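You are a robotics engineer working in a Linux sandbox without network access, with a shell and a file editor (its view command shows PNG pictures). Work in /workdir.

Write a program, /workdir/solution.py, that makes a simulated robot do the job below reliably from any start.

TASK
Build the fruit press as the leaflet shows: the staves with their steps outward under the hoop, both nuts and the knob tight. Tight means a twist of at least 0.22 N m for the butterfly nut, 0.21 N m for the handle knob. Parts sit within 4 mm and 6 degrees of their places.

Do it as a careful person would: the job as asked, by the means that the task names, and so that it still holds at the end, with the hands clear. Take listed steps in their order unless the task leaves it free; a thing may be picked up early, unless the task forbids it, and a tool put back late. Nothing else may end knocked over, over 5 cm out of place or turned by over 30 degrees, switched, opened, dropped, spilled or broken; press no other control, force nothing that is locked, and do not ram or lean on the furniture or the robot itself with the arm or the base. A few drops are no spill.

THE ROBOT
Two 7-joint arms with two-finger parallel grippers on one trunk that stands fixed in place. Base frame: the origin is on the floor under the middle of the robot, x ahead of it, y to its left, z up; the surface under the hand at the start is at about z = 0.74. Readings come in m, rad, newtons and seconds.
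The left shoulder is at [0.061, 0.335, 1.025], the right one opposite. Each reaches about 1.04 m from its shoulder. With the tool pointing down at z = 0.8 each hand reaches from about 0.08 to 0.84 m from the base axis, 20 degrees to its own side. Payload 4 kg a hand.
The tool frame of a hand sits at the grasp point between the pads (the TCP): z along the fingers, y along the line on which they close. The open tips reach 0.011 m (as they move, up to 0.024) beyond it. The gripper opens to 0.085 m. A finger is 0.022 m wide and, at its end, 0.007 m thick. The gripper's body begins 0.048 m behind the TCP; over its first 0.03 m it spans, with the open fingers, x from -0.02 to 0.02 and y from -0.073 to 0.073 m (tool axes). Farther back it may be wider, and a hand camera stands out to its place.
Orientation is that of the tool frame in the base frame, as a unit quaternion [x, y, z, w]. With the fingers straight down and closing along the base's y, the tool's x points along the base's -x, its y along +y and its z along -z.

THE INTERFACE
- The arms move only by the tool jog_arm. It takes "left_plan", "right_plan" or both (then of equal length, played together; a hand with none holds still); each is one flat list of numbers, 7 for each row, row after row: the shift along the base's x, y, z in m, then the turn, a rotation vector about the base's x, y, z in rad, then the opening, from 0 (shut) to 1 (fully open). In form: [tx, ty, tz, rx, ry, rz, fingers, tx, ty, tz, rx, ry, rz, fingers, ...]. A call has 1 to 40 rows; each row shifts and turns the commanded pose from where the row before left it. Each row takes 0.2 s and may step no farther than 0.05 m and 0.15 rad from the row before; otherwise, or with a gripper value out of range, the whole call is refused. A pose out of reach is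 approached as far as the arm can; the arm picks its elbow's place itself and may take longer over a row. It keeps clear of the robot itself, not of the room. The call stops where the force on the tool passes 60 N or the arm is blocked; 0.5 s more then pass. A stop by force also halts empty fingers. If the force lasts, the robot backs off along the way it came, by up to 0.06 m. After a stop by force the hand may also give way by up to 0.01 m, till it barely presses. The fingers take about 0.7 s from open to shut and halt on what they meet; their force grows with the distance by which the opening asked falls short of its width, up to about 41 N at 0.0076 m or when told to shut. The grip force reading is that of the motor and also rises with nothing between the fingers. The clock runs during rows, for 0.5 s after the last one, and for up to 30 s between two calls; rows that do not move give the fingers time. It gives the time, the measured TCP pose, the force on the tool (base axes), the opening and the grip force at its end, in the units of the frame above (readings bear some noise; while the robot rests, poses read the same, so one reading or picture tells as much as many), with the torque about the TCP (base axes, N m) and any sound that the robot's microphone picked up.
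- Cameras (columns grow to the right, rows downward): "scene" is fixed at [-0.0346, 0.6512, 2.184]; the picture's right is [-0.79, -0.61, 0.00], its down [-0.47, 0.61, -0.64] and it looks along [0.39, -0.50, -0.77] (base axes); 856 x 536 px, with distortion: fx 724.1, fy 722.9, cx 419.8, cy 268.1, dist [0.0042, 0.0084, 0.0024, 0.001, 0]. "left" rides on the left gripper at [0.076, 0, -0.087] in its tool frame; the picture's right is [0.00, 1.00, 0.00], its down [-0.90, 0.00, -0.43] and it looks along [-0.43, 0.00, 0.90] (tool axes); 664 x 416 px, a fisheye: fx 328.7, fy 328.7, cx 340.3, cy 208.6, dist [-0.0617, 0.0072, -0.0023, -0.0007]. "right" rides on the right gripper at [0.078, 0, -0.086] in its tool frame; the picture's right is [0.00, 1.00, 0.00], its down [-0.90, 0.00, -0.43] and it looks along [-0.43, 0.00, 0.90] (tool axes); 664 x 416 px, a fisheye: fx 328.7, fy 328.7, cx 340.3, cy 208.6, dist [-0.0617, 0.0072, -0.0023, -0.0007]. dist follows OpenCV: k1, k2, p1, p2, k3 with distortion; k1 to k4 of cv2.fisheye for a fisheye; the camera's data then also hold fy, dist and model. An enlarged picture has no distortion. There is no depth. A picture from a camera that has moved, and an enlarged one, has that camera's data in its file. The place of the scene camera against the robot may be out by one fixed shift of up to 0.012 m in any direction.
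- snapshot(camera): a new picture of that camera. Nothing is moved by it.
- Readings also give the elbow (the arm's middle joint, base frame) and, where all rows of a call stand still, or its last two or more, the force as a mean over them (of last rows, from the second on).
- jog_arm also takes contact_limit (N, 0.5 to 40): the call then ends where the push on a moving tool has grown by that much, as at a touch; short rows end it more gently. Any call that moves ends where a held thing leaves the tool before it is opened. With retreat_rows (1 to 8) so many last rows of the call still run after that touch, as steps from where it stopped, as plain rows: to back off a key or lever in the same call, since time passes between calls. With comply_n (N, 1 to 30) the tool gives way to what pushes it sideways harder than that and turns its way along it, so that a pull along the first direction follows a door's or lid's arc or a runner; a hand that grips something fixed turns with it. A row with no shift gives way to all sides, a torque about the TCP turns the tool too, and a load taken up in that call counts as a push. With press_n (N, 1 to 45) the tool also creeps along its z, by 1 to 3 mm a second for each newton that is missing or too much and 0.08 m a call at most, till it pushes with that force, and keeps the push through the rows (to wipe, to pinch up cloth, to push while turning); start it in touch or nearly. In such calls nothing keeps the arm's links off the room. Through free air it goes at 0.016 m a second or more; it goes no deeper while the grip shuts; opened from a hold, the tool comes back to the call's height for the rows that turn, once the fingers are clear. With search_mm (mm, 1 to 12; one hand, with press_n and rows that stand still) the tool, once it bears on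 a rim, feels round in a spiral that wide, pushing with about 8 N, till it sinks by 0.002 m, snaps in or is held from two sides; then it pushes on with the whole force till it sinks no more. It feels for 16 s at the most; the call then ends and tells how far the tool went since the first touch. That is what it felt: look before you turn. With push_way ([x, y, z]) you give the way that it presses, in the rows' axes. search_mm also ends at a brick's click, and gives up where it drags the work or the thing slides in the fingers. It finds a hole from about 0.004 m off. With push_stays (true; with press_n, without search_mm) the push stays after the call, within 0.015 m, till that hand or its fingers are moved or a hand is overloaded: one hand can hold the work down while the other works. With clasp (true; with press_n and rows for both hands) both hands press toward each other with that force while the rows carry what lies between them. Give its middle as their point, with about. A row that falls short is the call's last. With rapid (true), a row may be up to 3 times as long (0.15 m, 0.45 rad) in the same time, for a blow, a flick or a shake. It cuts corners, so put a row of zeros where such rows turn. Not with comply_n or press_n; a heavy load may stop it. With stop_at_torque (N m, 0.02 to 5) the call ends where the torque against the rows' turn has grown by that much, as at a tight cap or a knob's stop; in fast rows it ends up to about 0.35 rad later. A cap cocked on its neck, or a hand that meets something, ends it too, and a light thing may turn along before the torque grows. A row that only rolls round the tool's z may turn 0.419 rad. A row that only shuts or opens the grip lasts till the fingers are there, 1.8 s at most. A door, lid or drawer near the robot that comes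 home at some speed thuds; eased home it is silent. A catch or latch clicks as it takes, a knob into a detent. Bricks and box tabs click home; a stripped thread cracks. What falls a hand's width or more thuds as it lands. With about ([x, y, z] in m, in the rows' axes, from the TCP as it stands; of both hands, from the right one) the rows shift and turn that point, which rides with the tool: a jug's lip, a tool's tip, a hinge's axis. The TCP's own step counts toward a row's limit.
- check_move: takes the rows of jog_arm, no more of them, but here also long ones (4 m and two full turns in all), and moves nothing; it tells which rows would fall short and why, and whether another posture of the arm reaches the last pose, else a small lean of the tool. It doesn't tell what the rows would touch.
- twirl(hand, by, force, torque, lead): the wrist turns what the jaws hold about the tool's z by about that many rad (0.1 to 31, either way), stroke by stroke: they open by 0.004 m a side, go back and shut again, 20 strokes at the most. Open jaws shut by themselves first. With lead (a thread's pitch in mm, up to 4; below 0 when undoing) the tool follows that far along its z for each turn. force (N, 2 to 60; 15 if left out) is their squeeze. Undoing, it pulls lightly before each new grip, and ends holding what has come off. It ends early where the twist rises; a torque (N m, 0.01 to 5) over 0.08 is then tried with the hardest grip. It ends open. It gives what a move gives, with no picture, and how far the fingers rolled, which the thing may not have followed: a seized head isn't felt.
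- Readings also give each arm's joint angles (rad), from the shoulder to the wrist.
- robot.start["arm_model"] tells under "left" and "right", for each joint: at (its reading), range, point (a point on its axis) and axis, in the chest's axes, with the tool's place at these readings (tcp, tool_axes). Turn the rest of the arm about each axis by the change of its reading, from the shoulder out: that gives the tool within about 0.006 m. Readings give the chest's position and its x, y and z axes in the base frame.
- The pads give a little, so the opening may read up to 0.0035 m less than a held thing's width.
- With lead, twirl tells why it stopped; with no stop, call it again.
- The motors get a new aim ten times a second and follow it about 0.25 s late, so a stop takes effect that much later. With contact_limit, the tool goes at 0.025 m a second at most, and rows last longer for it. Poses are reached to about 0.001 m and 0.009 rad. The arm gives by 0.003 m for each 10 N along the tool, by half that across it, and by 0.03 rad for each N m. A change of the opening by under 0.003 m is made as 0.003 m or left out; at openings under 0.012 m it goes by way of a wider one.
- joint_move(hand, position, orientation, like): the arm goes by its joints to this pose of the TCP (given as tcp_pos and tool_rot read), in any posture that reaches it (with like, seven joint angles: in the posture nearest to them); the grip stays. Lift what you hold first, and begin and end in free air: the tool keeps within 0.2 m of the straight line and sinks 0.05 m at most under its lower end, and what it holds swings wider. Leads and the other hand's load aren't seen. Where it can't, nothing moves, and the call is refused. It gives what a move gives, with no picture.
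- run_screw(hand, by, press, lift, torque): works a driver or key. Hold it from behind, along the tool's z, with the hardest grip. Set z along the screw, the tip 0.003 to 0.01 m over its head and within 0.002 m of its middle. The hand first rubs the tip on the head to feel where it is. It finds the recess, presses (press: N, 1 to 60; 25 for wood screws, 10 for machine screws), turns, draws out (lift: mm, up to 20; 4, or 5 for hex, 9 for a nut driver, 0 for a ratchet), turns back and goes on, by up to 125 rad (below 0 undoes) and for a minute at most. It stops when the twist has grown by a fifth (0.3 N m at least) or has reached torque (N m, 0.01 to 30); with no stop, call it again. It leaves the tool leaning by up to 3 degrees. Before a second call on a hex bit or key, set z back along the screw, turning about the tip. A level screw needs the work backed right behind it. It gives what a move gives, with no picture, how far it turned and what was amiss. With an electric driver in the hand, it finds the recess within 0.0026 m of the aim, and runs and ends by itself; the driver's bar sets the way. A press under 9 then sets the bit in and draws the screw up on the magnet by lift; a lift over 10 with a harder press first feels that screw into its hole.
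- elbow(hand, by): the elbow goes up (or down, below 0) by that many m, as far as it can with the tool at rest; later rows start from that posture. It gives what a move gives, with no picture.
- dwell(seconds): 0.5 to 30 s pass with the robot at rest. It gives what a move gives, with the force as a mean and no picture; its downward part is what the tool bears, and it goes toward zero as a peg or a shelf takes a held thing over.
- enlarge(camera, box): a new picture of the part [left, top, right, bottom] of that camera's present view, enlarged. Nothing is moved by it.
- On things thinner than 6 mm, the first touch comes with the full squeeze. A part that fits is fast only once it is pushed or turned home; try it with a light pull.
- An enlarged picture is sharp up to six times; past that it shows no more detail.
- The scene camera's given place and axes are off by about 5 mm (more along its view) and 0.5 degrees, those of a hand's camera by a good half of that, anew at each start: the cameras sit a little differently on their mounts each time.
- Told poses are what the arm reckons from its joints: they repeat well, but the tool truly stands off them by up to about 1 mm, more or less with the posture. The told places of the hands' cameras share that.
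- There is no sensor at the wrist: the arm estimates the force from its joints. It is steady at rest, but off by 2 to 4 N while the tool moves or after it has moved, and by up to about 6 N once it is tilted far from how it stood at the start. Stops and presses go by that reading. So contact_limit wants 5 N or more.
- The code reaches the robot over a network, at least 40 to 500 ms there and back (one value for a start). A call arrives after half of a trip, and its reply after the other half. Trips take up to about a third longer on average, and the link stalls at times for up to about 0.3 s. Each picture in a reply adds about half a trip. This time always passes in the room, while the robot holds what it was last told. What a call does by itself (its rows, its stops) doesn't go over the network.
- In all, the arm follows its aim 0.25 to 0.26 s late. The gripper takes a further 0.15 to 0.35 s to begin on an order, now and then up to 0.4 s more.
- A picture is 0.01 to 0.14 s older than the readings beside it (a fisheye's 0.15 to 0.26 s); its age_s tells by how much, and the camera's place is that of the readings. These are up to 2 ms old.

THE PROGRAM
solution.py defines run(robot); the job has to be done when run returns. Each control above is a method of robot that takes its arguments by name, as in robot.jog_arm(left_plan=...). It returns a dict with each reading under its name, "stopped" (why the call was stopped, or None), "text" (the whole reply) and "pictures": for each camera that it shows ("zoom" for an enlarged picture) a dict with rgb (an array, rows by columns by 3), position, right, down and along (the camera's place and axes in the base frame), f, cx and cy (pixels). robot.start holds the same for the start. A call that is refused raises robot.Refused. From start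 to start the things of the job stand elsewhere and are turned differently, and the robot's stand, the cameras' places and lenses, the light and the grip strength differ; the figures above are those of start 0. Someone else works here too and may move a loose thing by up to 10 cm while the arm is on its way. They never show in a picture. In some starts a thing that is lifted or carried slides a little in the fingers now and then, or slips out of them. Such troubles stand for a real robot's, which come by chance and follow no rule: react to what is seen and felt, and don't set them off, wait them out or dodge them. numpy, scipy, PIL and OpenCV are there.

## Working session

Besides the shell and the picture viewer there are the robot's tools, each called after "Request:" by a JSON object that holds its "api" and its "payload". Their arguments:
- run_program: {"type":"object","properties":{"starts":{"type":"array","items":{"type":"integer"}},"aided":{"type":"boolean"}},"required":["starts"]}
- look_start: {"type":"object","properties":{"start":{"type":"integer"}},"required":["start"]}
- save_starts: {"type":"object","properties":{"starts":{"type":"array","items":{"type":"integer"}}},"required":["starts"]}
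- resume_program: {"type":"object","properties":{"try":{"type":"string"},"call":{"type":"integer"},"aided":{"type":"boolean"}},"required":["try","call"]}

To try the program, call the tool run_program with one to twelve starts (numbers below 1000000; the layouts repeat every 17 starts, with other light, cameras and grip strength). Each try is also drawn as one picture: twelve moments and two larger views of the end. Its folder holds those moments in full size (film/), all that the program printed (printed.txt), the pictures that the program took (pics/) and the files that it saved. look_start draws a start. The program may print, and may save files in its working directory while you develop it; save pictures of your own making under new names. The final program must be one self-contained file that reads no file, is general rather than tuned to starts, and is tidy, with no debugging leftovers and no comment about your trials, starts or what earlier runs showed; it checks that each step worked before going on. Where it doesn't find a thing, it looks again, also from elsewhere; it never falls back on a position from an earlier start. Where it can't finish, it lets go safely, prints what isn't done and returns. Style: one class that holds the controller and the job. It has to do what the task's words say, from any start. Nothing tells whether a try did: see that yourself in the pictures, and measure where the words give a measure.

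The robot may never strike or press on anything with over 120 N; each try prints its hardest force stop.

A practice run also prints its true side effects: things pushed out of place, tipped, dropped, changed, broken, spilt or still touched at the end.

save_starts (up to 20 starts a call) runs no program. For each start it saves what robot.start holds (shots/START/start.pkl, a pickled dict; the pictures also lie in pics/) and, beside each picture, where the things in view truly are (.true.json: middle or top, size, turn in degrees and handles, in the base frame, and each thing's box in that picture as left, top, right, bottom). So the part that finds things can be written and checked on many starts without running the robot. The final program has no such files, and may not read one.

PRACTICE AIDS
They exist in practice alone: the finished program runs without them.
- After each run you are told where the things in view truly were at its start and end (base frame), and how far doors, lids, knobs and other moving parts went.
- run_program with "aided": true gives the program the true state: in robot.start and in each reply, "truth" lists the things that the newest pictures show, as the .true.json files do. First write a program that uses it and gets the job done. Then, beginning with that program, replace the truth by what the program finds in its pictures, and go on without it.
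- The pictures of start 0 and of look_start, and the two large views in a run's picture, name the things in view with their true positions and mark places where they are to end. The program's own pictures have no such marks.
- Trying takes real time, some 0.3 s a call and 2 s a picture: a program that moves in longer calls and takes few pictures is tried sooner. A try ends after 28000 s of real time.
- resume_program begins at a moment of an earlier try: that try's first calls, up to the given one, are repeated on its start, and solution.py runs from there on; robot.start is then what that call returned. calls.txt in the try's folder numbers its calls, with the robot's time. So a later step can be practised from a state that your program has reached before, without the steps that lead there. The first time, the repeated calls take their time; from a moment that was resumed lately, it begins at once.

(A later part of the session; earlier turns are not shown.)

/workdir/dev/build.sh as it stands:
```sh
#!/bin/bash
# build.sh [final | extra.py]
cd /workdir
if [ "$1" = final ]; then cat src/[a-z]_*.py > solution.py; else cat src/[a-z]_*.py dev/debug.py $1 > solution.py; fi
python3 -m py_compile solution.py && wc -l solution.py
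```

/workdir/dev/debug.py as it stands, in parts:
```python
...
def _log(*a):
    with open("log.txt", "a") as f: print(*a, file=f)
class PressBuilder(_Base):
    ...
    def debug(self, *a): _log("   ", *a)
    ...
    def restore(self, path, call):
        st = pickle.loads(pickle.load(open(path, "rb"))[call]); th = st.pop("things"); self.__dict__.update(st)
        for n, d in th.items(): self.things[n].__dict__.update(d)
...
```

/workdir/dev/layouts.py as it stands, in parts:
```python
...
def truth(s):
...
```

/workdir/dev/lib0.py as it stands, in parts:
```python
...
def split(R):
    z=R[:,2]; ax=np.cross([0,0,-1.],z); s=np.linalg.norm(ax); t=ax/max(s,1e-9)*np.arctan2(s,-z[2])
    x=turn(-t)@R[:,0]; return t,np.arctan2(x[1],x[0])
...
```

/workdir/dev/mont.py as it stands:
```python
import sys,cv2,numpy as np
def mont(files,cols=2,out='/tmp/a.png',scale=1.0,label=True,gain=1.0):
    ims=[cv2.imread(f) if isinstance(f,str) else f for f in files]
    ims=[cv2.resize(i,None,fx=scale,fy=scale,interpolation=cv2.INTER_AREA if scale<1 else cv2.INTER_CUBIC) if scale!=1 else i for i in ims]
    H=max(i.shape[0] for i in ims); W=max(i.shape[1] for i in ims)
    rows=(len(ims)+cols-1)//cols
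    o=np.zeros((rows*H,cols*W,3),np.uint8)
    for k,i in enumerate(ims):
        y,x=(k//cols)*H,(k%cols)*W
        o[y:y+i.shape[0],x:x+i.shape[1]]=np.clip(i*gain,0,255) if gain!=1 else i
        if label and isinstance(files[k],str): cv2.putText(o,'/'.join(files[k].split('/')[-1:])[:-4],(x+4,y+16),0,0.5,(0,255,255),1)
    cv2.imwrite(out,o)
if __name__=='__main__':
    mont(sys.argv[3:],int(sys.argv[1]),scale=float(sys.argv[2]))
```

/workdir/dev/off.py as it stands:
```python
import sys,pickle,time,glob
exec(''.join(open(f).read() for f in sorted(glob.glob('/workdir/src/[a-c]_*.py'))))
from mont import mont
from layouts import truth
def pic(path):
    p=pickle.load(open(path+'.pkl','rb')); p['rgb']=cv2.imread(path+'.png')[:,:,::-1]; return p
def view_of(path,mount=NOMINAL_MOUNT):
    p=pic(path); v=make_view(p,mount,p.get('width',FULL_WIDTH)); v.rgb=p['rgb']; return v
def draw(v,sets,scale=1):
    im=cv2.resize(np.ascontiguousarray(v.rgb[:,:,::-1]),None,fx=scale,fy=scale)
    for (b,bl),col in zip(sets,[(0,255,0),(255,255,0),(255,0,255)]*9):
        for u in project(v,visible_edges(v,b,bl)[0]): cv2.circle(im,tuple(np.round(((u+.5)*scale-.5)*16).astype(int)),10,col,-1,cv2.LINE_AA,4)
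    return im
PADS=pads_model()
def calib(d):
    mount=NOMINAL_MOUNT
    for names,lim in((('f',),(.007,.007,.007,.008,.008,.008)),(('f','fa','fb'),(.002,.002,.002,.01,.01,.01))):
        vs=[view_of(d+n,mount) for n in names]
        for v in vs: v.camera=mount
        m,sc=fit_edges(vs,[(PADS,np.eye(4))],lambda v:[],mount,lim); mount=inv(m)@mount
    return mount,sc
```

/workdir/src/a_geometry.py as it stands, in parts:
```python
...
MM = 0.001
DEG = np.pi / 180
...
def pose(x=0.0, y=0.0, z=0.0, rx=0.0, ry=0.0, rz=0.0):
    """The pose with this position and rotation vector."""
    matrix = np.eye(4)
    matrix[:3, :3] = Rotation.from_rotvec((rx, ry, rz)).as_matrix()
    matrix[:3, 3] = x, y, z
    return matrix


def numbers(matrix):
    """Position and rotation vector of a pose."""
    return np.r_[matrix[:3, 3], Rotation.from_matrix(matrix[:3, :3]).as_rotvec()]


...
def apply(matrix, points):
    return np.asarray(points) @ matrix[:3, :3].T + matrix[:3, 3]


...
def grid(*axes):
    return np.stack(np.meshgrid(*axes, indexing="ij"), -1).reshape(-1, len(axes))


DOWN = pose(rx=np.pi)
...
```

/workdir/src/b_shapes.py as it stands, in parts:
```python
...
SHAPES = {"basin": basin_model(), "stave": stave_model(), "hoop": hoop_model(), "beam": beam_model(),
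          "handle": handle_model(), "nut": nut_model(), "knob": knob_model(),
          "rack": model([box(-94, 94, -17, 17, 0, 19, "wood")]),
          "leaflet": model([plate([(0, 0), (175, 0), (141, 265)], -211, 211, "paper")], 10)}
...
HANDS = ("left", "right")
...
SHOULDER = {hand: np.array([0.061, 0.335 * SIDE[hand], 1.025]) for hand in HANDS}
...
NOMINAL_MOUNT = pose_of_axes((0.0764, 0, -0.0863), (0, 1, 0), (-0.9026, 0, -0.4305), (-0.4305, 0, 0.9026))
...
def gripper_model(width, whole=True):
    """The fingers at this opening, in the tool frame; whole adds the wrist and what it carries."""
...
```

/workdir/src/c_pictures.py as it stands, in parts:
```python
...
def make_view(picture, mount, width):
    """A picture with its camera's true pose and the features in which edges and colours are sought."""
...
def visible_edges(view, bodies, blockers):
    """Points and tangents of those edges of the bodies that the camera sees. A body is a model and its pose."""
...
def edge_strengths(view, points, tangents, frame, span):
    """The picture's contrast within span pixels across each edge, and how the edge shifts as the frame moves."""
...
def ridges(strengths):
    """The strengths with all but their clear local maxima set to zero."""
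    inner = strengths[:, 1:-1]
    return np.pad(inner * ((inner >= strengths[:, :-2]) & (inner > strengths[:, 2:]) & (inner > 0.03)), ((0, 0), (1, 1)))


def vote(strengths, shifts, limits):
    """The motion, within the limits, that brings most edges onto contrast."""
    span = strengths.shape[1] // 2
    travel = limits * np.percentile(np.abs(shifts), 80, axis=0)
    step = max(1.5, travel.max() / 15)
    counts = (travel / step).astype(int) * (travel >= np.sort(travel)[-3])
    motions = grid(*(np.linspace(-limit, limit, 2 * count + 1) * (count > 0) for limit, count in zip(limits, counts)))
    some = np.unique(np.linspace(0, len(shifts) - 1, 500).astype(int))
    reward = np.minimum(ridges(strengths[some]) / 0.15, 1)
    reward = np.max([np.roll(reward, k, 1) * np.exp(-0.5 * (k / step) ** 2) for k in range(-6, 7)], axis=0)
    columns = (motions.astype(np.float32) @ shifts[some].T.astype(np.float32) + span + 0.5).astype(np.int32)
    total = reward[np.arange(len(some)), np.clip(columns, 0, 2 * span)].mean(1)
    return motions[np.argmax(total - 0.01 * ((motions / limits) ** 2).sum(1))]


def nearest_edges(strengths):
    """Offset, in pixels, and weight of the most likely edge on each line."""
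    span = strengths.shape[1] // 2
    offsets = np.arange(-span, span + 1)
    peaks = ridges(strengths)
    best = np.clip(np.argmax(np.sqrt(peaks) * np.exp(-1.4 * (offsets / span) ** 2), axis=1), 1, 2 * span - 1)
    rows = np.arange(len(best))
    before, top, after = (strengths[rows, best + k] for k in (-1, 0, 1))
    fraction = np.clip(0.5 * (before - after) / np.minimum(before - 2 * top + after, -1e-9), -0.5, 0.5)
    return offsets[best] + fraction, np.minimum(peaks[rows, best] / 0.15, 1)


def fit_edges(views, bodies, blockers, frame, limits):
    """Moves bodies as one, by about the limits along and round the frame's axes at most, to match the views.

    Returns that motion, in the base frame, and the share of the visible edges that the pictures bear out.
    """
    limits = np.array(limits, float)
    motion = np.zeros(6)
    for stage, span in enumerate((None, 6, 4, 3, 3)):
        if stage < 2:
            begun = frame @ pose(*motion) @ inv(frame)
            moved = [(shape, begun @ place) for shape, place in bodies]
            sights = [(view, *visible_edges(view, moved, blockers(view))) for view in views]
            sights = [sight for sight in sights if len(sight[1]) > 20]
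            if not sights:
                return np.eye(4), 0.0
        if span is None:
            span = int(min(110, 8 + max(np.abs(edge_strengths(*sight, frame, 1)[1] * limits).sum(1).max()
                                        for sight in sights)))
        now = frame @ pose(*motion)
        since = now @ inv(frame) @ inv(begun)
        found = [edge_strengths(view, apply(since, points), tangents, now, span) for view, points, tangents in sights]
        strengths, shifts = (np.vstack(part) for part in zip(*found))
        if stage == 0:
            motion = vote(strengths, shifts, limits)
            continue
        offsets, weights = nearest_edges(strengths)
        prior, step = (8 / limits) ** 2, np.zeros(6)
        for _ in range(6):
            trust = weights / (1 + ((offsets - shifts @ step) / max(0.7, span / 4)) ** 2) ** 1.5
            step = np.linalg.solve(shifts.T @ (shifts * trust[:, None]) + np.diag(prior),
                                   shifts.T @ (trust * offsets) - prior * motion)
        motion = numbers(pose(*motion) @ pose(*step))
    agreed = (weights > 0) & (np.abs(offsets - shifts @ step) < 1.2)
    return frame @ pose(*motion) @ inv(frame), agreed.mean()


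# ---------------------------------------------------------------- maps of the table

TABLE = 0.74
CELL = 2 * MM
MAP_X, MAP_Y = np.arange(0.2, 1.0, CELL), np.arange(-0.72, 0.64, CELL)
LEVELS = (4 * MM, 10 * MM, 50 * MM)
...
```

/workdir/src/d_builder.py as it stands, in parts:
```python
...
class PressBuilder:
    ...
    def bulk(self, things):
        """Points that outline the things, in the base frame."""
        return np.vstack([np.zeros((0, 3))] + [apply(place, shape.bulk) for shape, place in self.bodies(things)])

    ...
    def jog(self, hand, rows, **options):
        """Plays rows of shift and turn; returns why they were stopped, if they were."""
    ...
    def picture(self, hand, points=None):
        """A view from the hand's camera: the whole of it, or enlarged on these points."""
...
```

View /tmp/a.png

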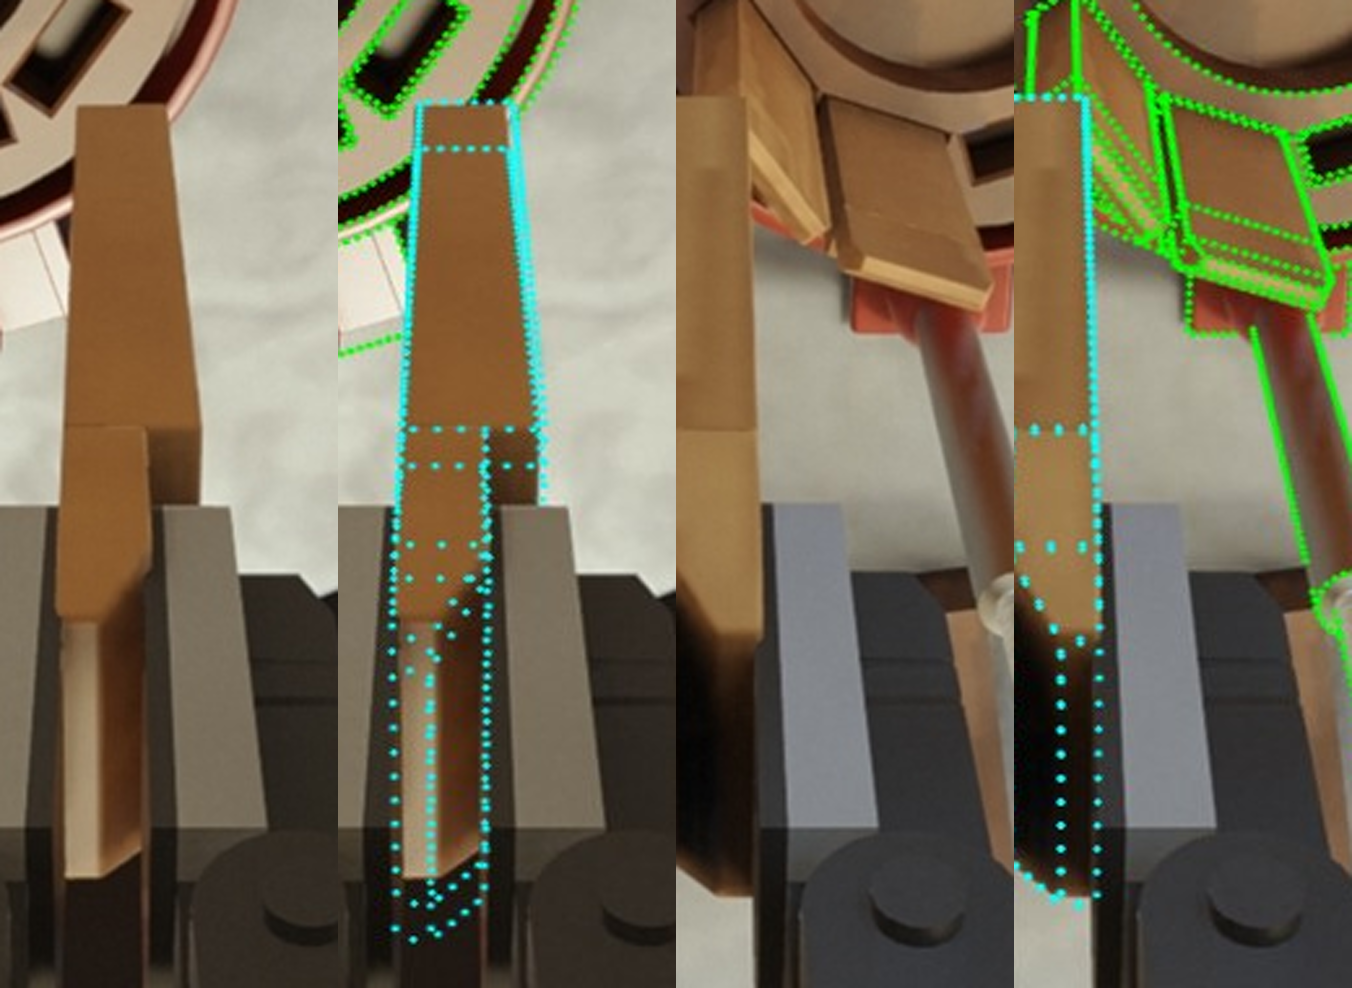

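```bash
cd /workdir && cat >> dev/off.py <<'E'
def load(run,n):
    """view n of a dev run, with .things {name:(parent,place,where)}"""
    d=sorted(glob.glob(f'/workdir/runs/{run:03d}_*'))[0] if isinstance(run,int) else run
    p=pickle.load(open(f'{d}/v{n:03d}.pkl','rb')); p['rgb']=cv2.imread(f'{d}/v{n:03d}.jpg')[:,:,::-1]
    v=make_view(p,p['mount'],p['width']); v.rgb=p['rgb']; v.things=p['things']; v.hand=p['hand']; v.mount=p['mount']; return v
np.set_printoptions(suppress=True,linewidth=200,precision=2)
E
cd dev && python3 - <<'E'
from off import *
for n in (26,27,28,29,30):
    v=load(10,n)
    print(n,'tool',numbers(v.tool@inv(DOWN))*1000,[ (k,numbers(t[1]@DOWN)*1000) for k,t in v.things.items() if t[0]=='left'])
print(numbers(inv(NOMINAL_MOUNT)@v.mount)*1000)
mont(['../runs/010_start9/o028.jpg','../runs/010_start9/o025.jpg'],2)
E
```

```text
26 tool [  554.92   -22.24  1040.26    -1.08     2.67 -1719.43] [('stave 6', array([  0.07,  -2.3 , 105.79,  -0.  ,  -0.04,   0.  ]))]
27 tool [  556.04   -22.8    880.01     0.55    -5.03 -1718.75] [('stave 6', array([  0.06,  -2.19, 105.8 ,  -1.16,   0.2 ,   0.01]))]
28 tool [  670.99   181.2    885.26    -0.87    -2.35 -1848.43] []
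29 tool [ 478.49  -62.6  1040.33   -2.12    9.03 -461.21] [('stave 1', array([   0.52,    2.3 ,  105.44,    0.47,   -0.  , 3141.59]))]
30 tool [ 481.5   -62.85  879.27  -11.86  -39.31 -461.68] [('stave 1', array([  -5.27,    1.85,  104.74,  -52.51,   -6.01, 3140.39]))]
[ 0.9  -1.29 -0.52 -0.92 -0.67 -1.55]
```

View /tmp/a.png

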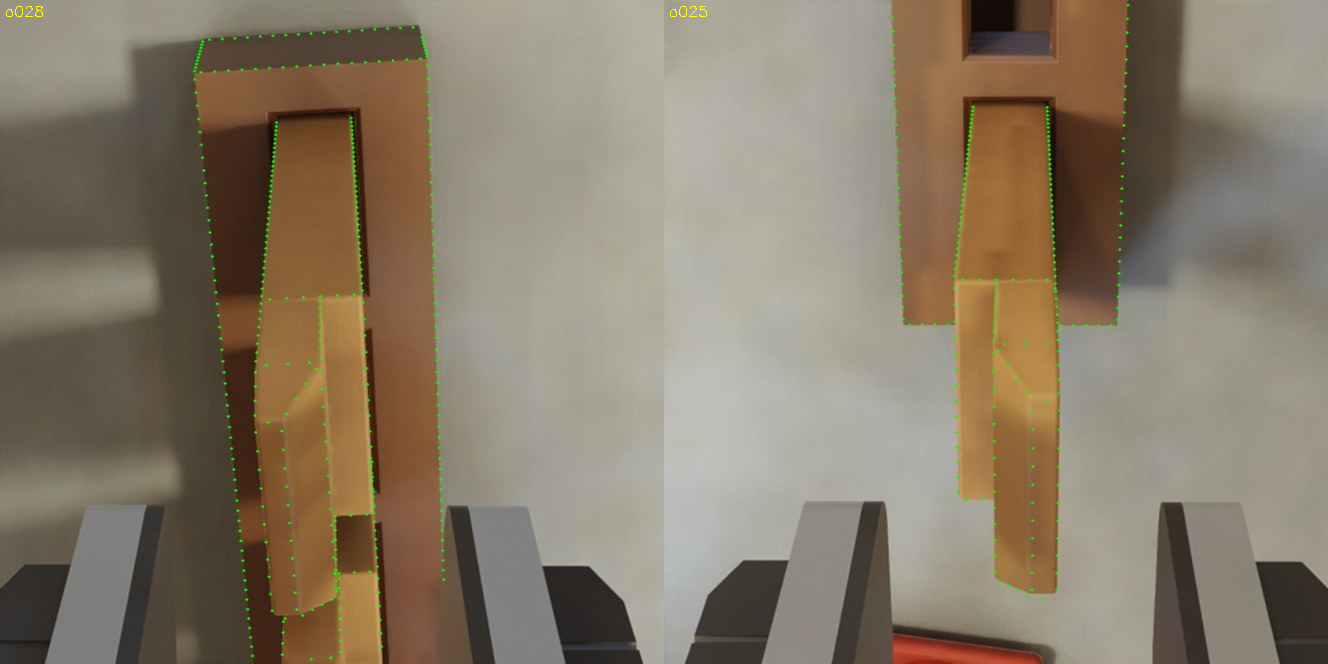

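```bash
cd /workdir/dev && python3 - <<'E'
from off import *
v=load(10,29); v2=load(10,30)
ims=[]
for vv,pl in ((v,v.things['stave 1'][1]),(v,v2.things['stave 1'][1]),(v2,v.things['stave 1'][1]),(v2,v2.things['stave 1'][1])):
    im=draw(vv,[([(SHAPES['stave'],vv.tool@pl)],[(gripper_model(vv.width,False),vv.tool)])],2.5)
    ims.append(im[650:1600,720:1050])
cv2.imwrite('/tmp/a.png',np.hstack(ims))
E
```

```text
(no output)
```

View /tmp/a.png

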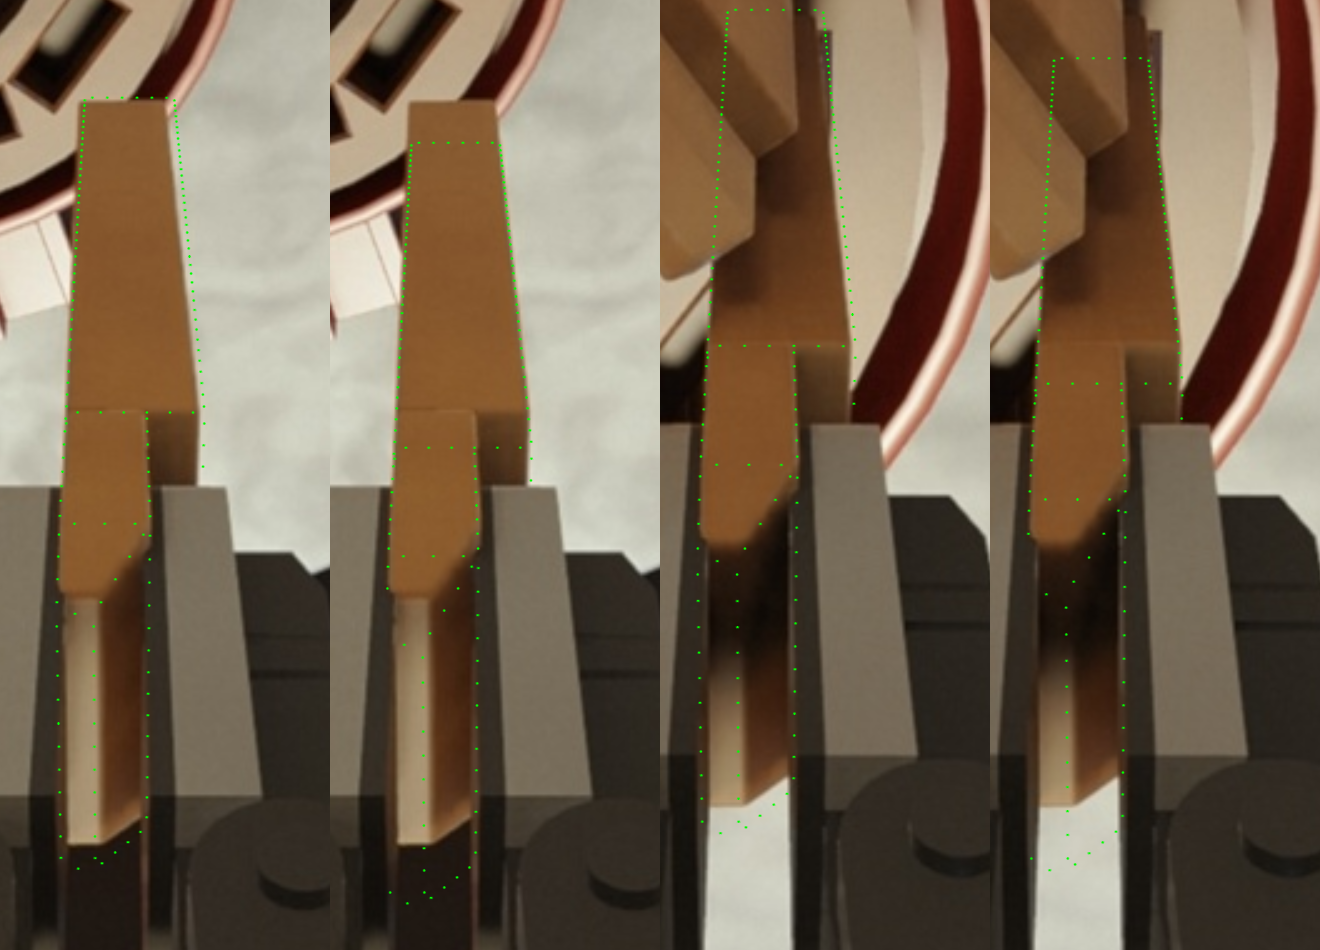

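```bash
cd /workdir && python3 - <<'E'
import re
p='src/c_pictures.py'; s=open(p).read()
old=s[s.index('def vote('):s.index('def nearest_edges')]
new='''def telling_edges(shifts, limits):
    """Indices of 400 edge points, drawn so that every way of moving is witnessed by equally many."""
    travel = shifts * limits
    leverage = np.cumsum((travel @ inv(travel.T @ travel + len(travel) * np.eye(6)) * travel).sum(1))
    return np.searchsorted(leverage, (np.arange(400) + 0.5) / 400 * leverage[-1])


def vote(strengths, shifts, limits, tolerance):
    """The motion, within the limits, that brings most edges onto contrast."""
    span = strengths.shape[1] // 2
    travel = limits * np.percentile(np.abs(shifts), 80, axis=0)
    step = max(1.5, tolerance, travel.max() / 15)
    counts = (travel / step).astype(int) * (travel >= np.sort(travel)[-3])
    motions = grid(*(np.linspace(-limit, limit, 2 * count + 1) * (count > 0) for limit, count in zip(limits, counts)))
    reward = np.minimum(ridges(strengths) / 0.15, 1)
    reward = np.max([np.roll(reward, k, 1) * np.exp(-0.5 * (k / step) ** 2) for k in range(-8, 9)], axis=0)
    columns = (motions.astype(np.float32) @ shifts.T.astype(np.float32) + span + 0.5).astype(np.int32)
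    total = reward[np.arange(len(shifts)), np.clip(columns, 0, 2 * span)].mean(1)
    return motions[np.argmax(total - 0.02 * ((motions / limits) ** 2).sum(1))]


'''
s=s.replace(old,new)
old=s[s.index('    limits = np.array(limits, float)\n'):s.index('# ---------------------------------------------------------------- maps of the table')]
new='''    limits = np.array(limits, float)
    motion = np.zeros(6)
    for stage, reach in enumerate((None, 5, 3.4, 2.5, 2.5)):
        if stage < 2:
            begun = frame @ pose(*motion) @ inv(frame)
            moved = [(shape, begun @ place) for shape, place in bodies]
            sights = [(view, *visible_edges(view, moved, blockers(view))) for view in views]
            sights = [sight for sight in sights if len(sight[1]) > 20]
            if not sights:
                return np.eye(4), 0.0
            tolerance = max(1.2, *(0.3 * MM * view.f / norm(points - view.camera[:3, 3], axis=1).mean()
                                   for view, points, _ in sights))
        if stage == 0:
            farthest = max(np.abs(edge_strengths(*sight, frame, 1)[1] * limits).sum(1).max() for sight in sights)
            reach = min(110, 8 + farthest) / tolerance
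        now = frame @ pose(*motion)
        since = now @ inv(frame) @ inv(begun)
        found = [edge_strengths(view, apply(since, points), tangents, now, round(reach * tolerance))
                 for view, points, tangents in sights]
        strengths, shifts = (np.vstack(part) for part in zip(*found))
        telling = telling_edges(shifts, limits)
        if stage == 0:
            motion = vote(strengths[telling], shifts[telling], limits, tolerance)
            continue
        offsets, weights = nearest_edges(strengths)
        prior, step = (6 * tolerance / limits) ** 2, np.zeros(6)
        for _ in range(6):
            trust = weights / (1 + ((offsets - shifts @ step) / (reach * tolerance / 4)) ** 2) ** 1.5
            step = np.linalg.solve(shifts.T @ (shifts * trust[:, None]) + np.diag(prior),
                                   shifts.T @ (trust * offsets) - prior * motion)
        motion = numbers(pose(*motion) @ pose(*step))
    agreed = (weights > 0) & (np.abs(offsets - shifts @ step) < tolerance)
    return frame @ pose(*motion) @ inv(frame), agreed[telling].mean()


'''
s=s.replace(old,new); open(p,'w').write(s)
E
cat > dev/t2.py <<'E'
from off import *
rng=np.random.default_rng(0)
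def held(v,name,place,leeway):
    sh=SHAPES[name.split()[0]]; rest=[(SHAPES[k.split()[0]],t[2]) for k,t in v.things.items() if k!=name and t[2] is not None]
    pads=v.tool@pose(z=0.014); turn=1/max(sh.radius,0.02)
    m,a=fit_edges([v],[(sh,v.tool@place)],lambda v:rest+[(gripper_model(v.width,False),v.tool)],pads,(leeway,0.0006,leeway,0.012,leeway*turn,0.015))
    return inv(v.tool)@m@v.tool@place,a
for n in (14,15,17,18,20,21,23,24,26,27,29,30):
    v=load(10,n); name=[k for k,t in v.things.items() if t[0]=='left'][0]
    pl=v.things[name][1] if n!=30 else load(10,29).things[name][1]
    def rep(p): return f"[{p[0,3]*1e3:5.1f} {p[1,3]*1e3:5.1f} {p[2,3]*1e3:5.1f} {p[0,2]*1e3:4.0f}]"
    o=f"{n} {rep(pl)}"
    for lee in (0.001,0.007):
        p,a=held(v,name,pl,lee); o+=f" | {a:.2f} {rep(p)}"
    for k in range(2):
        d=pose(z=.014)@pose(rng.uniform(-.003,.003),0,rng.uniform(-.005,.005),ry=rng.uniform(-.05,.05))@pose(z=-.014)
        p1,a1=held(v,name,d@pl,0.001); p,a=held(v,name,d@pl,0.007); o+=f" || {a1:.2f} {a:.2f} {rep(p)}"
    print(o)
E
cd dev && python3 t2.py
```

```text
14 [ -0.5  -2.3 105.5   -3] | 0.64 [ -0.4  -2.3 105.5   -3] | 0.71 [ -0.8  -2.3 107.2   -8] || 0.40 0.44 [ -3.0  -2.4 104.3   33] || 0.51 0.74 [ -1.3  -2.4 109.2  -17]
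15 [ -0.5  -2.3 105.5   -3] | 0.47 [ -0.5  -2.2 105.5   -3] | 0.69 [ -0.2  -2.2 106.8  -11] || 0.40 0.73 [ -0.4  -2.3 107.4  -14] || 0.43 0.68 [ -0.4  -2.2 106.6   -3]
17 [ -0.7  -2.3 105.7   -3] | 0.69 [ -0.6  -2.3 105.7   -4] | 0.73 [ -0.7  -2.3 106.8  -12] || 0.40 0.68 [  0.7  -2.3 102.4    1] || 0.59 0.69 [ -1.2  -2.3 108.3  -17]
18 [ -0.7  -2.3 105.7   -4] | 0.70 [ -0.6  -2.3 105.6   -5] | 0.67 [  1.3  -2.2 106.2  -28] || 0.46 0.70 [ -0.6  -2.3 105.7   -6] || 0.61 0.72 [ -1.1  -2.3 107.6  -14]
20 [  1.3   2.3 106.0   -3] | 0.37 [  1.1   2.5 105.9   -1] | 0.77 [ -0.3   2.3 107.3   -9] || 0.42 0.72 [ -0.1   2.3 106.6   -8] || 0.38 0.77 [ -0.3   2.3 107.3   -7]
21 [  1.2   2.3 105.9   -2] | 0.57 [  0.9   2.2 105.9   -0] | 0.69 [  0.1   2.2 106.6   -7] || 0.53 0.67 [  0.9   2.2 103.9    0] || 0.58 0.70 [  0.3   2.2 105.7    4]
23 [  1.2   2.3 106.2   -3] | 0.64 [  0.8   2.2 106.1   -0] | 0.73 [  0.2   2.2 107.2  -12] || 0.46 0.76 [ -0.2   2.3 108.6  -18] || 0.53 0.76 [  0.0   2.3 107.5  -13]
24 [  1.1   2.2 106.1   -2] | 0.64 [  0.7   2.1 106.1    0] | 0.66 [  0.5   2.2 106.1  -10] || 0.60 0.62 [  1.3   2.1 103.7   -3] || 0.50 0.61 [  1.6   2.0 102.8   -1]
26 [  0.1  -2.3 105.8    0] | 0.72 [  0.0  -2.1 105.8   -0] | 0.74 [ -0.3  -2.2 107.1   -9] || 0.57 0.77 [ -0.6  -2.2 108.5  -15] || 0.46 0.74 [ -0.6  -2.2 108.2  -12]
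27 [  0.1  -2.2 105.8   -0] | 0.66 [  0.1  -2.3 105.8   -0] | 0.67 [  0.2  -2.3 105.7    2] || 0.56 0.61 [  0.9  -2.2 103.3    2] || 0.51 0.46 [  0.0  -2.3 102.6   17]
29 [  0.5   2.3 105.4   -0] | 0.50 [  0.4   2.1 105.4    0] | 0.47 [ -0.7   1.7 107.5    0] || 0.46 0.52 [  0.7   2.1 103.4   10] || 0.36 0.52 [  0.7   2.1 103.9    7]
30 [  0.5   2.3 105.4   -0] | 0.40 [  0.6   2.3 105.5   -1] | 0.54 [ -0.5   2.3 105.9   13] || 0.56 0.62 [ -4.9   2.0 109.8   37] || 0.27 0.65 [ -1.4   1.9 109.1    2]
```

```bash
cd /workdir && sed -n '105,112p' runs/010_start9/calls.txt | cut -c1-150; cat > dev/x.py <<'E'
def MAIN(b):
    b.restore("/workdir/runs/010_start9/states.pkl", 108)
    h = "left"
    _log("start", b.tool[h][:3, 3], b.robot.start.get("truth"))
    r = b.jog(h, [np.zeros(6)] * 3, press_n=14, search_mm=7, push_way=[0, 0, -1])
    b.picture(h, b.bulk([b.held(h)]))
    _log([t for t in b.last.get("truth", []) if "stave" in str(t)][:12])
E
dev/build.sh dev/x.py
```

```text
105 222.1 s jog_arm
106 223.2 s jog_arm
107 224.3 s jog_arm
108 226.1 s jog_arm
109 227.2 s jog_arm
110 227.4 s enlarge
111 228.8 s jog_arm
112 229.0 s enlarge
1071 solution.py
```

Request:
{"api": "resume_program", "payload": {"try": "010_start9", "call": 108, "aided": true}}

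```text
start 9: the program crashed; ended at 226 s after 0 calls; force stops 0; side effects: press stave is still touched; picture: runs/011_start9/film.png
truly, at the start (base frame, m): press basin middle [0.489, -0.012, 0.829], turned -98.0 degrees; stave middle [0.529, 0.337, 0.796], turned 91.0 degrees; stave middle [0.529, 0.301, 0.796], turned 91.0 degrees; stave middle [0.53, 0.265, 0.796], turned 91.0 degrees; stave middle [0.531, 0.229, 0.796], turned 91.0 degrees; stave middle [0.532, 0.193, 0.796], turned 91.0 degrees; stave middle [0.701, 0.324, 0.796], turned 78.0 degrees; stave middle [0.694, 0.289, 0.796], turned 78.0 degrees; stave middle [0.686, 0.254, 0.796], turned 78.0 degrees; stave middle [0.679, 0.219, 0.796], turned 78.0 degrees; stave middle [0.671, 0.184, 0.796], turned 78.0 degrees; hoop middle [0.413, 0.252, 0.748], turned 169.0 degrees; press beam middle [0.728, -0.322, 0.796], turned -149.0 degrees; press handle middle [0.665, -0.022, 0.746], turned -119.0 degrees; butterfly nut middle [0.481, -0.255, 0.75], turned -37.0 degrees; butterfly nut middle [0.447, -0.197, 0.75], turned -146.0 degrees
truly, at the end (base frame, m): press basin middle [0.489, -0.012, 0.829], turned -98.0 degrees; stave middle [0.528, 0.035, 0.8], turned -26.0 degrees; stave middle [0.553, 0.011, 0.8], turned -63.0 degrees; stave middle [0.514, -0.069, 0.8], turned -170.0 degrees; stave middle [0.544, -0.053, 0.8], turned -134.0 degrees; stave middle [0.559, -0.022, 0.8], turned -98.0 degrees; stave middle [0.701, 0.324, 0.796], turned 78.0 degrees; stave middle [0.694, 0.289, 0.796], turned 78.0 degrees; stave middle [0.686, 0.254, 0.796], turned 78.0 degrees; stave middle [0.679, 0.219, 0.796], turned 78.0 degrees; stave middle [0.48, -0.066, 0.817],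 turned 153.0 degrees; hoop middle [0.413, 0.252, 0.748], turned 169.0 degrees; press beam middle [0.728, -0.322, 0.796], turned -149.0 degrees; press handle middle [0.665, -0.022, 0.746], turned -119.0 degrees; butterfly nut middle [0.481, -0.255, 0.75], turned -37.0 degrees; butterfly nut middle [0.447, -0.197, 0.75], turned -146.0 degrees
Traceback (most recent call last):
  File "solution.py", line 1060, in run
    b = PressBuilder(robot); t0 = _time.time()
  File "solution.py", line 629, in __init__
    self.lens = {hand: robot.start["pictures"][hand] for hand in HANDS}
                       ~~~~~~~~~~~~~~~~~~~~~~~^^^^^^
KeyError: 'left'
```

```bash
cd /workdir && python3 - <<'E'
p='dev/debug.py'; s=open(p).read()
s=s.replace("    b = PressBuilder(robot); t0","    for h in HANDS:\n        if h not in robot.start['pictures']: robot.start['pictures'][h] = robot.snapshot(camera=h)['pictures'][h]\n    b = PressBuilder(robot); t0")
open(p,'w').write(s)
E
dev/build.sh dev/x.py
```

```text
1073 solution.py
```

Request:
{"api": "resume_program", "payload": {"try": "010_start9", "call": 108, "aided": true}}

```text
start 9: the program ran to its end; ended at 239 s after 4 calls; force stops 0; side effects: press stave is still touched; picture: runs/012_start9/film.png
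truly, at the start (base frame, m): press basin middle [0.489, -0.012, 0.829], turned -98.0 degrees; stave middle [0.529, 0.337, 0.796], turned 91.0 degrees; stave middle [0.529, 0.301, 0.796], turned 91.0 degrees; stave middle [0.53, 0.265, 0.796], turned 91.0 degrees; stave middle [0.531, 0.229, 0.796], turned 91.0 degrees; stave middle [0.532, 0.193, 0.796], turned 91.0 degrees; stave middle [0.701, 0.324, 0.796], turned 78.0 degrees; stave middle [0.694, 0.289, 0.796], turned 78.0 degrees; stave middle [0.686, 0.254, 0.796], turned 78.0 degrees; stave middle [0.679, 0.219, 0.796], turned 78.0 degrees; stave middle [0.671, 0.184, 0.796], turned 78.0 degrees; hoop middle [0.413, 0.252, 0.748], turned 169.0 degrees; press beam middle [0.728, -0.322, 0.796], turned -149.0 degrees; press handle middle [0.665, -0.022, 0.746], turned -119.0 degrees; butterfly nut middle [0.481, -0.255, 0.75], turned -37.0 degrees; butterfly nut middle [0.447, -0.197, 0.75], turned -146.0 degrees
truly, at the end (base frame, m): press basin middle [0.489, -0.012, 0.829], turned -98.0 degrees; stave middle [0.528, 0.035, 0.8], turned -26.0 degrees; stave middle [0.553, 0.011, 0.8], turned -63.0 degrees; stave middle [0.514, -0.069, 0.8], turned -170.0 degrees; stave middle [0.544, -0.053, 0.8], turned -134.0 degrees; stave middle [0.559, -0.022, 0.8], turned -98.0 degrees; stave middle [0.701, 0.324, 0.796], turned 78.0 degrees; stave middle [0.694, 0.289, 0.796], turned 78.0 degrees; stave middle [0.686, 0.254, 0.796], turned 78.0 degrees; stave middle [0.679, 0.219, 0.796], turned 78.0 degrees; stave middle [0.478, -0.065, 0.8], turned 154.0 degrees; hoop middle [0.413, 0.252, 0.748], turned 169.0 degrees; press beam middle [0.728, -0.322, 0.796], turned -149.0 degrees; press handle middle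 [0.665, -0.022, 0.746], turned -119.0 degrees; butterfly nut middle [0.481, -0.255, 0.75], turned -37.0 degrees; butterfly nut middle [0.447, -0.197, 0.75], turned -146.0 degrees
```

```bash
cd /workdir && cut -c1-1500 runs/012_start9/log.txt
```

```text
start [ 0.4801 -0.0645  0.8747] [{'name': 'press basin', 'centre': [0.489, -0.012, 0.829], 'size': [0.224, 0.203, 0.178], 'yaw': -98.0, 'tilt': 0, 'foot_top_z': [0.74, 0.918]}, {'name': 'stave', 'centre': [0.528, 0.035, 0.8], 'size': [0.028, 0.011, 0.102], 'yaw': -26.0, 'tilt': 0, 'foot_top_z': [0.749, 0.851]}, {'name': 'stave', 'centre': [0.553, 0.011, 0.8], 'size': [0.028, 0.011, 0.102], 'yaw': -63.0, 'tilt': 0, 'foot_top_z': [0.749, 0.851]}, {'name': 'stave', 'centre': [0.514, -0.069, 0.8], 'size': [0.028, 0.011, 0.102], 'yaw': -170.0, 'tilt': 0, 'foot_top_z': [0.749, 0.851]}, {'name': 'stave', 'centre': [0.544, -0.053, 0.8], 'size': [0.028, 0.011, 0.102], 'yaw': -134.0, 'tilt': 0, 'foot_top_z': [0.749, 0.851]}, {'name': 'stave', 'centre': [0.559, -0.022, 0.8], 'size': [0.028, 0.011, 0.102], 'yaw': -98.0, 'tilt': 0, 'foot_top_z': [0.749, 0.851]}, {'name': 'stave', 'centre': [0.701, 0.324, 0.796], 'size': [0.028, 0.011, 0.102], 'yaw': 78.0, 'tilt': 0, 'foot_top_z': [0.745, 0.847]}, {'name': 'stave', 'centre': [0.694, 0.289, 0.796], 'size': [0.028, 0.011, 0.102], 'yaw': 78.0, 'tilt': 0, 'foot_top_z': [0.745, 0.847]}, {'name': 'stave', 'centre': [0.686, 0.254, 0.796], 'size': [0.028, 0.011, 0.102], 'yaw': 78.0, 'tilt': 0, 'foot_top_z': [0.745, 0.847]}, {'name': 'stave', 'centre': [0.679, 0.219, 0.796], 'size': [0.028, 0.011, 0.102], 'yaw': 78.0, 'tilt': 0, 'foot_top_z': [0.745, 0.847]}, {'name': 'stave', 'centre': [0.48, -0.066, 0.817], 'size': [0.028, 0.011, 0.102], 'yaw': 1
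#1 t238 jog_a l n3 {'press_n': 14, 'search_mm': 7, 'push_way': [0, 0, -1]} [0.4769, -0.0643, 0.8562] F [0.4, 1.7, 0.2] w 0.0062 q7 -0.614 el 1.31 STOP in row 3 (left hand): it sank and bears again, or is held from two sides; the comm
      TEXT left joints allow a turn about the tool's z of: [4.014, -3.316] | the left tool went since the first touch: [-0.0037, 0.0005, -0.0188] | stopped in row 3 (left hand): it sank and bears again, or is held from two sides; the commanded pose is now the measured one
[{'name': 'stave', 'centre': [0.528, 0.035, 0.8], 'size': [0.028, 0.011, 0.102], 'yaw': -26.0, 'tilt': 0, 'foot_top_z': [0.749, 0.851]}, {'name': 'stave', 'centre': [0.553, 0.011, 0.8], 'size': [0.028, 0.011, 0.102], 'yaw': -63.0, 'tilt': 0, 'foot_top_z': [0.749, 0.851]}, {'name': 'stave', 'centre': [0.514, -0.069, 0.8], 'size': [0.028, 0.011, 0.102], 'yaw': -170.0, 'tilt': 0, 'foot_top_z': [0.749, 0.851]}, {'name': 'stave', 'centre': [0.544, -0.053, 0.8], 'size': [0.028, 0.011, 0.102], 'yaw': -134.0, 'tilt': 0, 'foot_top_z': [0.749, 0.851]}, {'name': 'stave', 'centre': [0.559, -0.022, 0.8], 'size': [0.028, 0.011, 0.102], 'yaw': -98.0, 'tilt': 0, 'foot_top_z': [0.749, 0.851]}, {'name': 'stave', 'centre': [0.701, 0.324, 0.796], 'size': [0.028, 0.011, 0.102], 'yaw': 78.0, 'tilt': 0, 'foot_top_z': [0.745, 0.847]}, {'name': 'stave', 'centre': [0.694, 0.289, 0.796], 'size': [0.028, 0.011, 0.102], 'yaw': 78.0, 'tilt': 0, 'foot_top_z': [0.745, 0.847]}, {'name': 'stave', 'centre': [0.686, 0.254, 0.796], 'size': [0.028, 0.011, 0.102], 'yaw': 78.0, 'tilt': 0, 'foot_top_z': [0.745, 0.847]}, {'name': 'stave', 'centre': [0.679, 0.219, 0.796], 'size': [0.028, 0.011, 0.102], 'yaw': 78.0, 'tilt': 0, 'foot_top_z': [0.745, 0.847]}, {'name': 'stave', 'centre': [0.478, -0.065, 0.8], 'size': [0.028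, 0.011, 0.102], 'yaw': 154.0, 'tilt': 3, 'foot_top_z': [0.749, 0.852]}]
real 25 {'jog_arm': 23.3, 'enlarge': 1.6}
```

```bash
cd /workdir/dev && cat layouts.py | head -60; python3 - <<'E'
from off import *
for s in range(17):
    T=truth(s); o=[]
    for t in T:
        if t['name']=='press basin':
            y=t['yaw']*DEG; c=np.array(t['centre'][:2])+0.0155*np.array([-np.sin(y),np.cos(y)])
    print(s,np.round(c,3).tolist(),round(y/DEG),'L',round(norm(c-SHOULDER['left'][:2]),3),'R',round(norm(c-SHOULDER['right'][:2]),3),' '.join(f"{t['name'].split()[-1][:4]}({t['centre'][0]:.2f},{t['centre'][1]:.2f})" for t in T if t['name'] not in('stave','press basin')))
E
```

```text
import json,glob,numpy as np,cv2
def truth(s):
    out={}
    for f in glob.glob(f'/workdir/shots/{s}/pics/*.true.json'):
        d=json.load(open(f))
        d=d if isinstance(d,list) else d.get('things',d)
        for t in d:
            key=(t['name'],tuple(np.round(t.get('centre',t.get('middle',[0,0,0])),3)))
            out[key]=t
    return list(out.values())
if __name__=='__main__':
    for t in truth(0): print(t)
def draw(s,S=420):
    im=np.full((int(S*0.75),int(S*1.4),3),235,np.uint8)
    def P(x,y): return (int((0.62-y)*S),int((0.98-x)*S))
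    def poly(c,yaw,pts,col):
        a=np.radians(yaw); R=np.array([[np.cos(a),-np.sin(a)],[np.sin(a),np.cos(a)]])
        cv2.polylines(im,[np.array([P(*(np.array(c[:2])+R@np.array(p))) for p in pts])],True,col,1,cv2.LINE_AA)
    rc=lambda a,b,y=0:[(-a,-b+y),(a,-b+y),(a,b+y),(-a,b+y)]
    ci=lambda r,x=0,y=0:[(x+r*np.cos(t),y+r*np.sin(t)) for t in np.linspace(0,6.283,30)]
    for sh in(.335,-.335):
        for r,c in((.69,(200,200,160)),(.73,(160,200,200))): poly((.061,sh),0,[(r*np.cos(t),r*np.sin(t)) for t in np.linspace(0,6.283,120)],c)
    for t in truth(s):
        n,c,y=t['name'],t['centre'],t['yaw']
        if n=='press basin':
            poly(c,y,ci(.086,0,.0155),(0,0,200)); poly(c,y,ci(.007,.098,.0155),(0,0,0)); poly(c,y,ci(.007,-.098,.0155),(0,0,0)); poly(c,y,rc(.015,.015,-.086),(0,0,200))
        elif n=='stave': poly(c,y,rc(.014,.0055),(0,80,160))
        elif n=='hoop': poly(c,y,ci(.062),(200,0,200)); poly(c,y,rc(.006,.084),(200,0,200))
        elif n=='press beam': poly(c,y,rc(.112,.016),(0,140,200)); poly(c,y,ci(.046),(0,140,200))
        elif n=='press handle': poly(c,y,rc(.067,.008),(0,0,255))
        else: poly(c,y,rc(.019,.006),(255,0,0))
    cv2.putText(im,str(s),(5,20),0,.7,(0,0,0),2)
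    for x in(.3,.5,.7): cv2.putText(im,str(x),(0,P(x,0)[1]),0,.4,(90,90,90),1)
    for y in(-.6,-.3,0,.3): cv2.putText(im,str(y),(P(0,y)[0]-8,im.shape[0]-4),0,.4,(90,90,90),1)
    return im
if __name__=='__main__':
    from mont import mont
    mont([draw(s,330) for s in range(17)],4,'/tmp/a.png')
0 [0.684, -0.163] 15 L 0.798 R 0.646 hoop(0.49,0.08) beam(0.74,-0.49) hand(0.55,-0.42) nut(0.50,-0.24) nut(0.60,-0.57)
1 [0.679, -0.121] -8 L 0.768 R 0.654 hoop(0.48,0.17) beam(0.72,-0.39) hand(0.50,-0.17) nut(0.42,-0.34) nut(0.53,-0.44)
2 [0.605, -0.1] 161 L 0.696 R 0.593 hoop(0.50,0.15) beam(0.72,-0.40) hand(0.55,-0.43) nut(0.43,-0.47) nut(0.43,-0.11)
3 [0.618, -0.133] 101 L 0.727 R 0.592 hoop(0.44,0.14) beam(0.60,-0.45) hand(0.44,-0.48) nut(0.43,-0.40) nut(0.37,-0.09)
4 [0.611, 0.06] -1 L 0.615 R 0.678 hoop(0.44,0.29) beam(0.62,-0.24) hand(0.83,-0.18) nut(0.48,-0.40) nut(0.48,-0.10)
5 [0.513, 0.065] 177 L 0.527 R 0.603 hoop(0.42,0.34) beam(0.69,-0.20) hand(0.52,-0.23) nut(0.41,-0.32) nut(0.46,-0.13)
6 [0.648, -0.027] 166 L 0.69 R 0.663 hoop(0.52,0.28) beam(0.66,-0.28) hand(0.47,-0.27) nut(0.52,-0.20) nut(0.54,-0.44)
7 [0.592, -0.016] -93 L 0.637 R 0.62 hoop(0.51,0.22) beam(0.75,-0.34) hand(0.57,-0.22) nut(0.44,-0.16) nut(0.56,-0.32)
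8 [0.534, -0.145] -180 L 0.674 R 0.51 hoop(0.43,0.13) beam(0.63,-0.43) hand(0.42,-0.30) nut(0.39,-0.42) nut(0.48,-0.41)
9 [0.504, -0.014] -98 L 0.564 R 0.547 hoop(0.41,0.25) beam(0.73,-0.32) hand(0.67,-0.02) nut(0.48,-0.26) nut(0.45,-0.20)
10 [0.646, -0.03] -42 L 0.69 R 0.66 hoop(0.45,0.35) beam(0.81,-0.33) hand(0.65,-0.34) nut(0.42,-0.05) nut(0.41,-0.28)
11 [0.612, -0.105] 94 L 0.705 R 0.597 hoop(0.43,0.21) beam(0.55,-0.45) hand(0.42,-0.24) nut(0.38,-0.15) nut(0.74,-0.33)
12 [0.628, 0.037] 3 L 0.64 R 0.679 hoop(0.42,0.34) beam(0.65,-0.25) hand(0.51,-0.33) nut(0.41,0.12) nut(0.48,-0.14)
13 [0.654, 0.016] 8 L 0.673 R 0.689 hoop(0.52,0.30) beam(0.78,-0.32) hand(0.48,-0.10) nut(0.48,0.03) nut(0.66,-0.19)
14 [0.434, -0.084] 128 L 0.56 R 0.45 hoop(0.71,0.01) beam(0.72,-0.30) hand(0.54,-0.37) nut(0.39,-0.31) nut(0.64,-0.15)
15 [0.614, -0.019] -119 L 0.656 R 0.637 hoop(0.48,0.27) beam(0.69,-0.28) hand(0.42,-0.29) nut(0.47,-0.42) nut(0.42,0.09)
16 [0.44, -0.05] 83 L 0.54 R 0.474 hoop(0.44,0.20) beam(0.73,-0.36) hand(0.52,-0.33) nut(0.70,-0.04) nut(0.46,-0.25)
```

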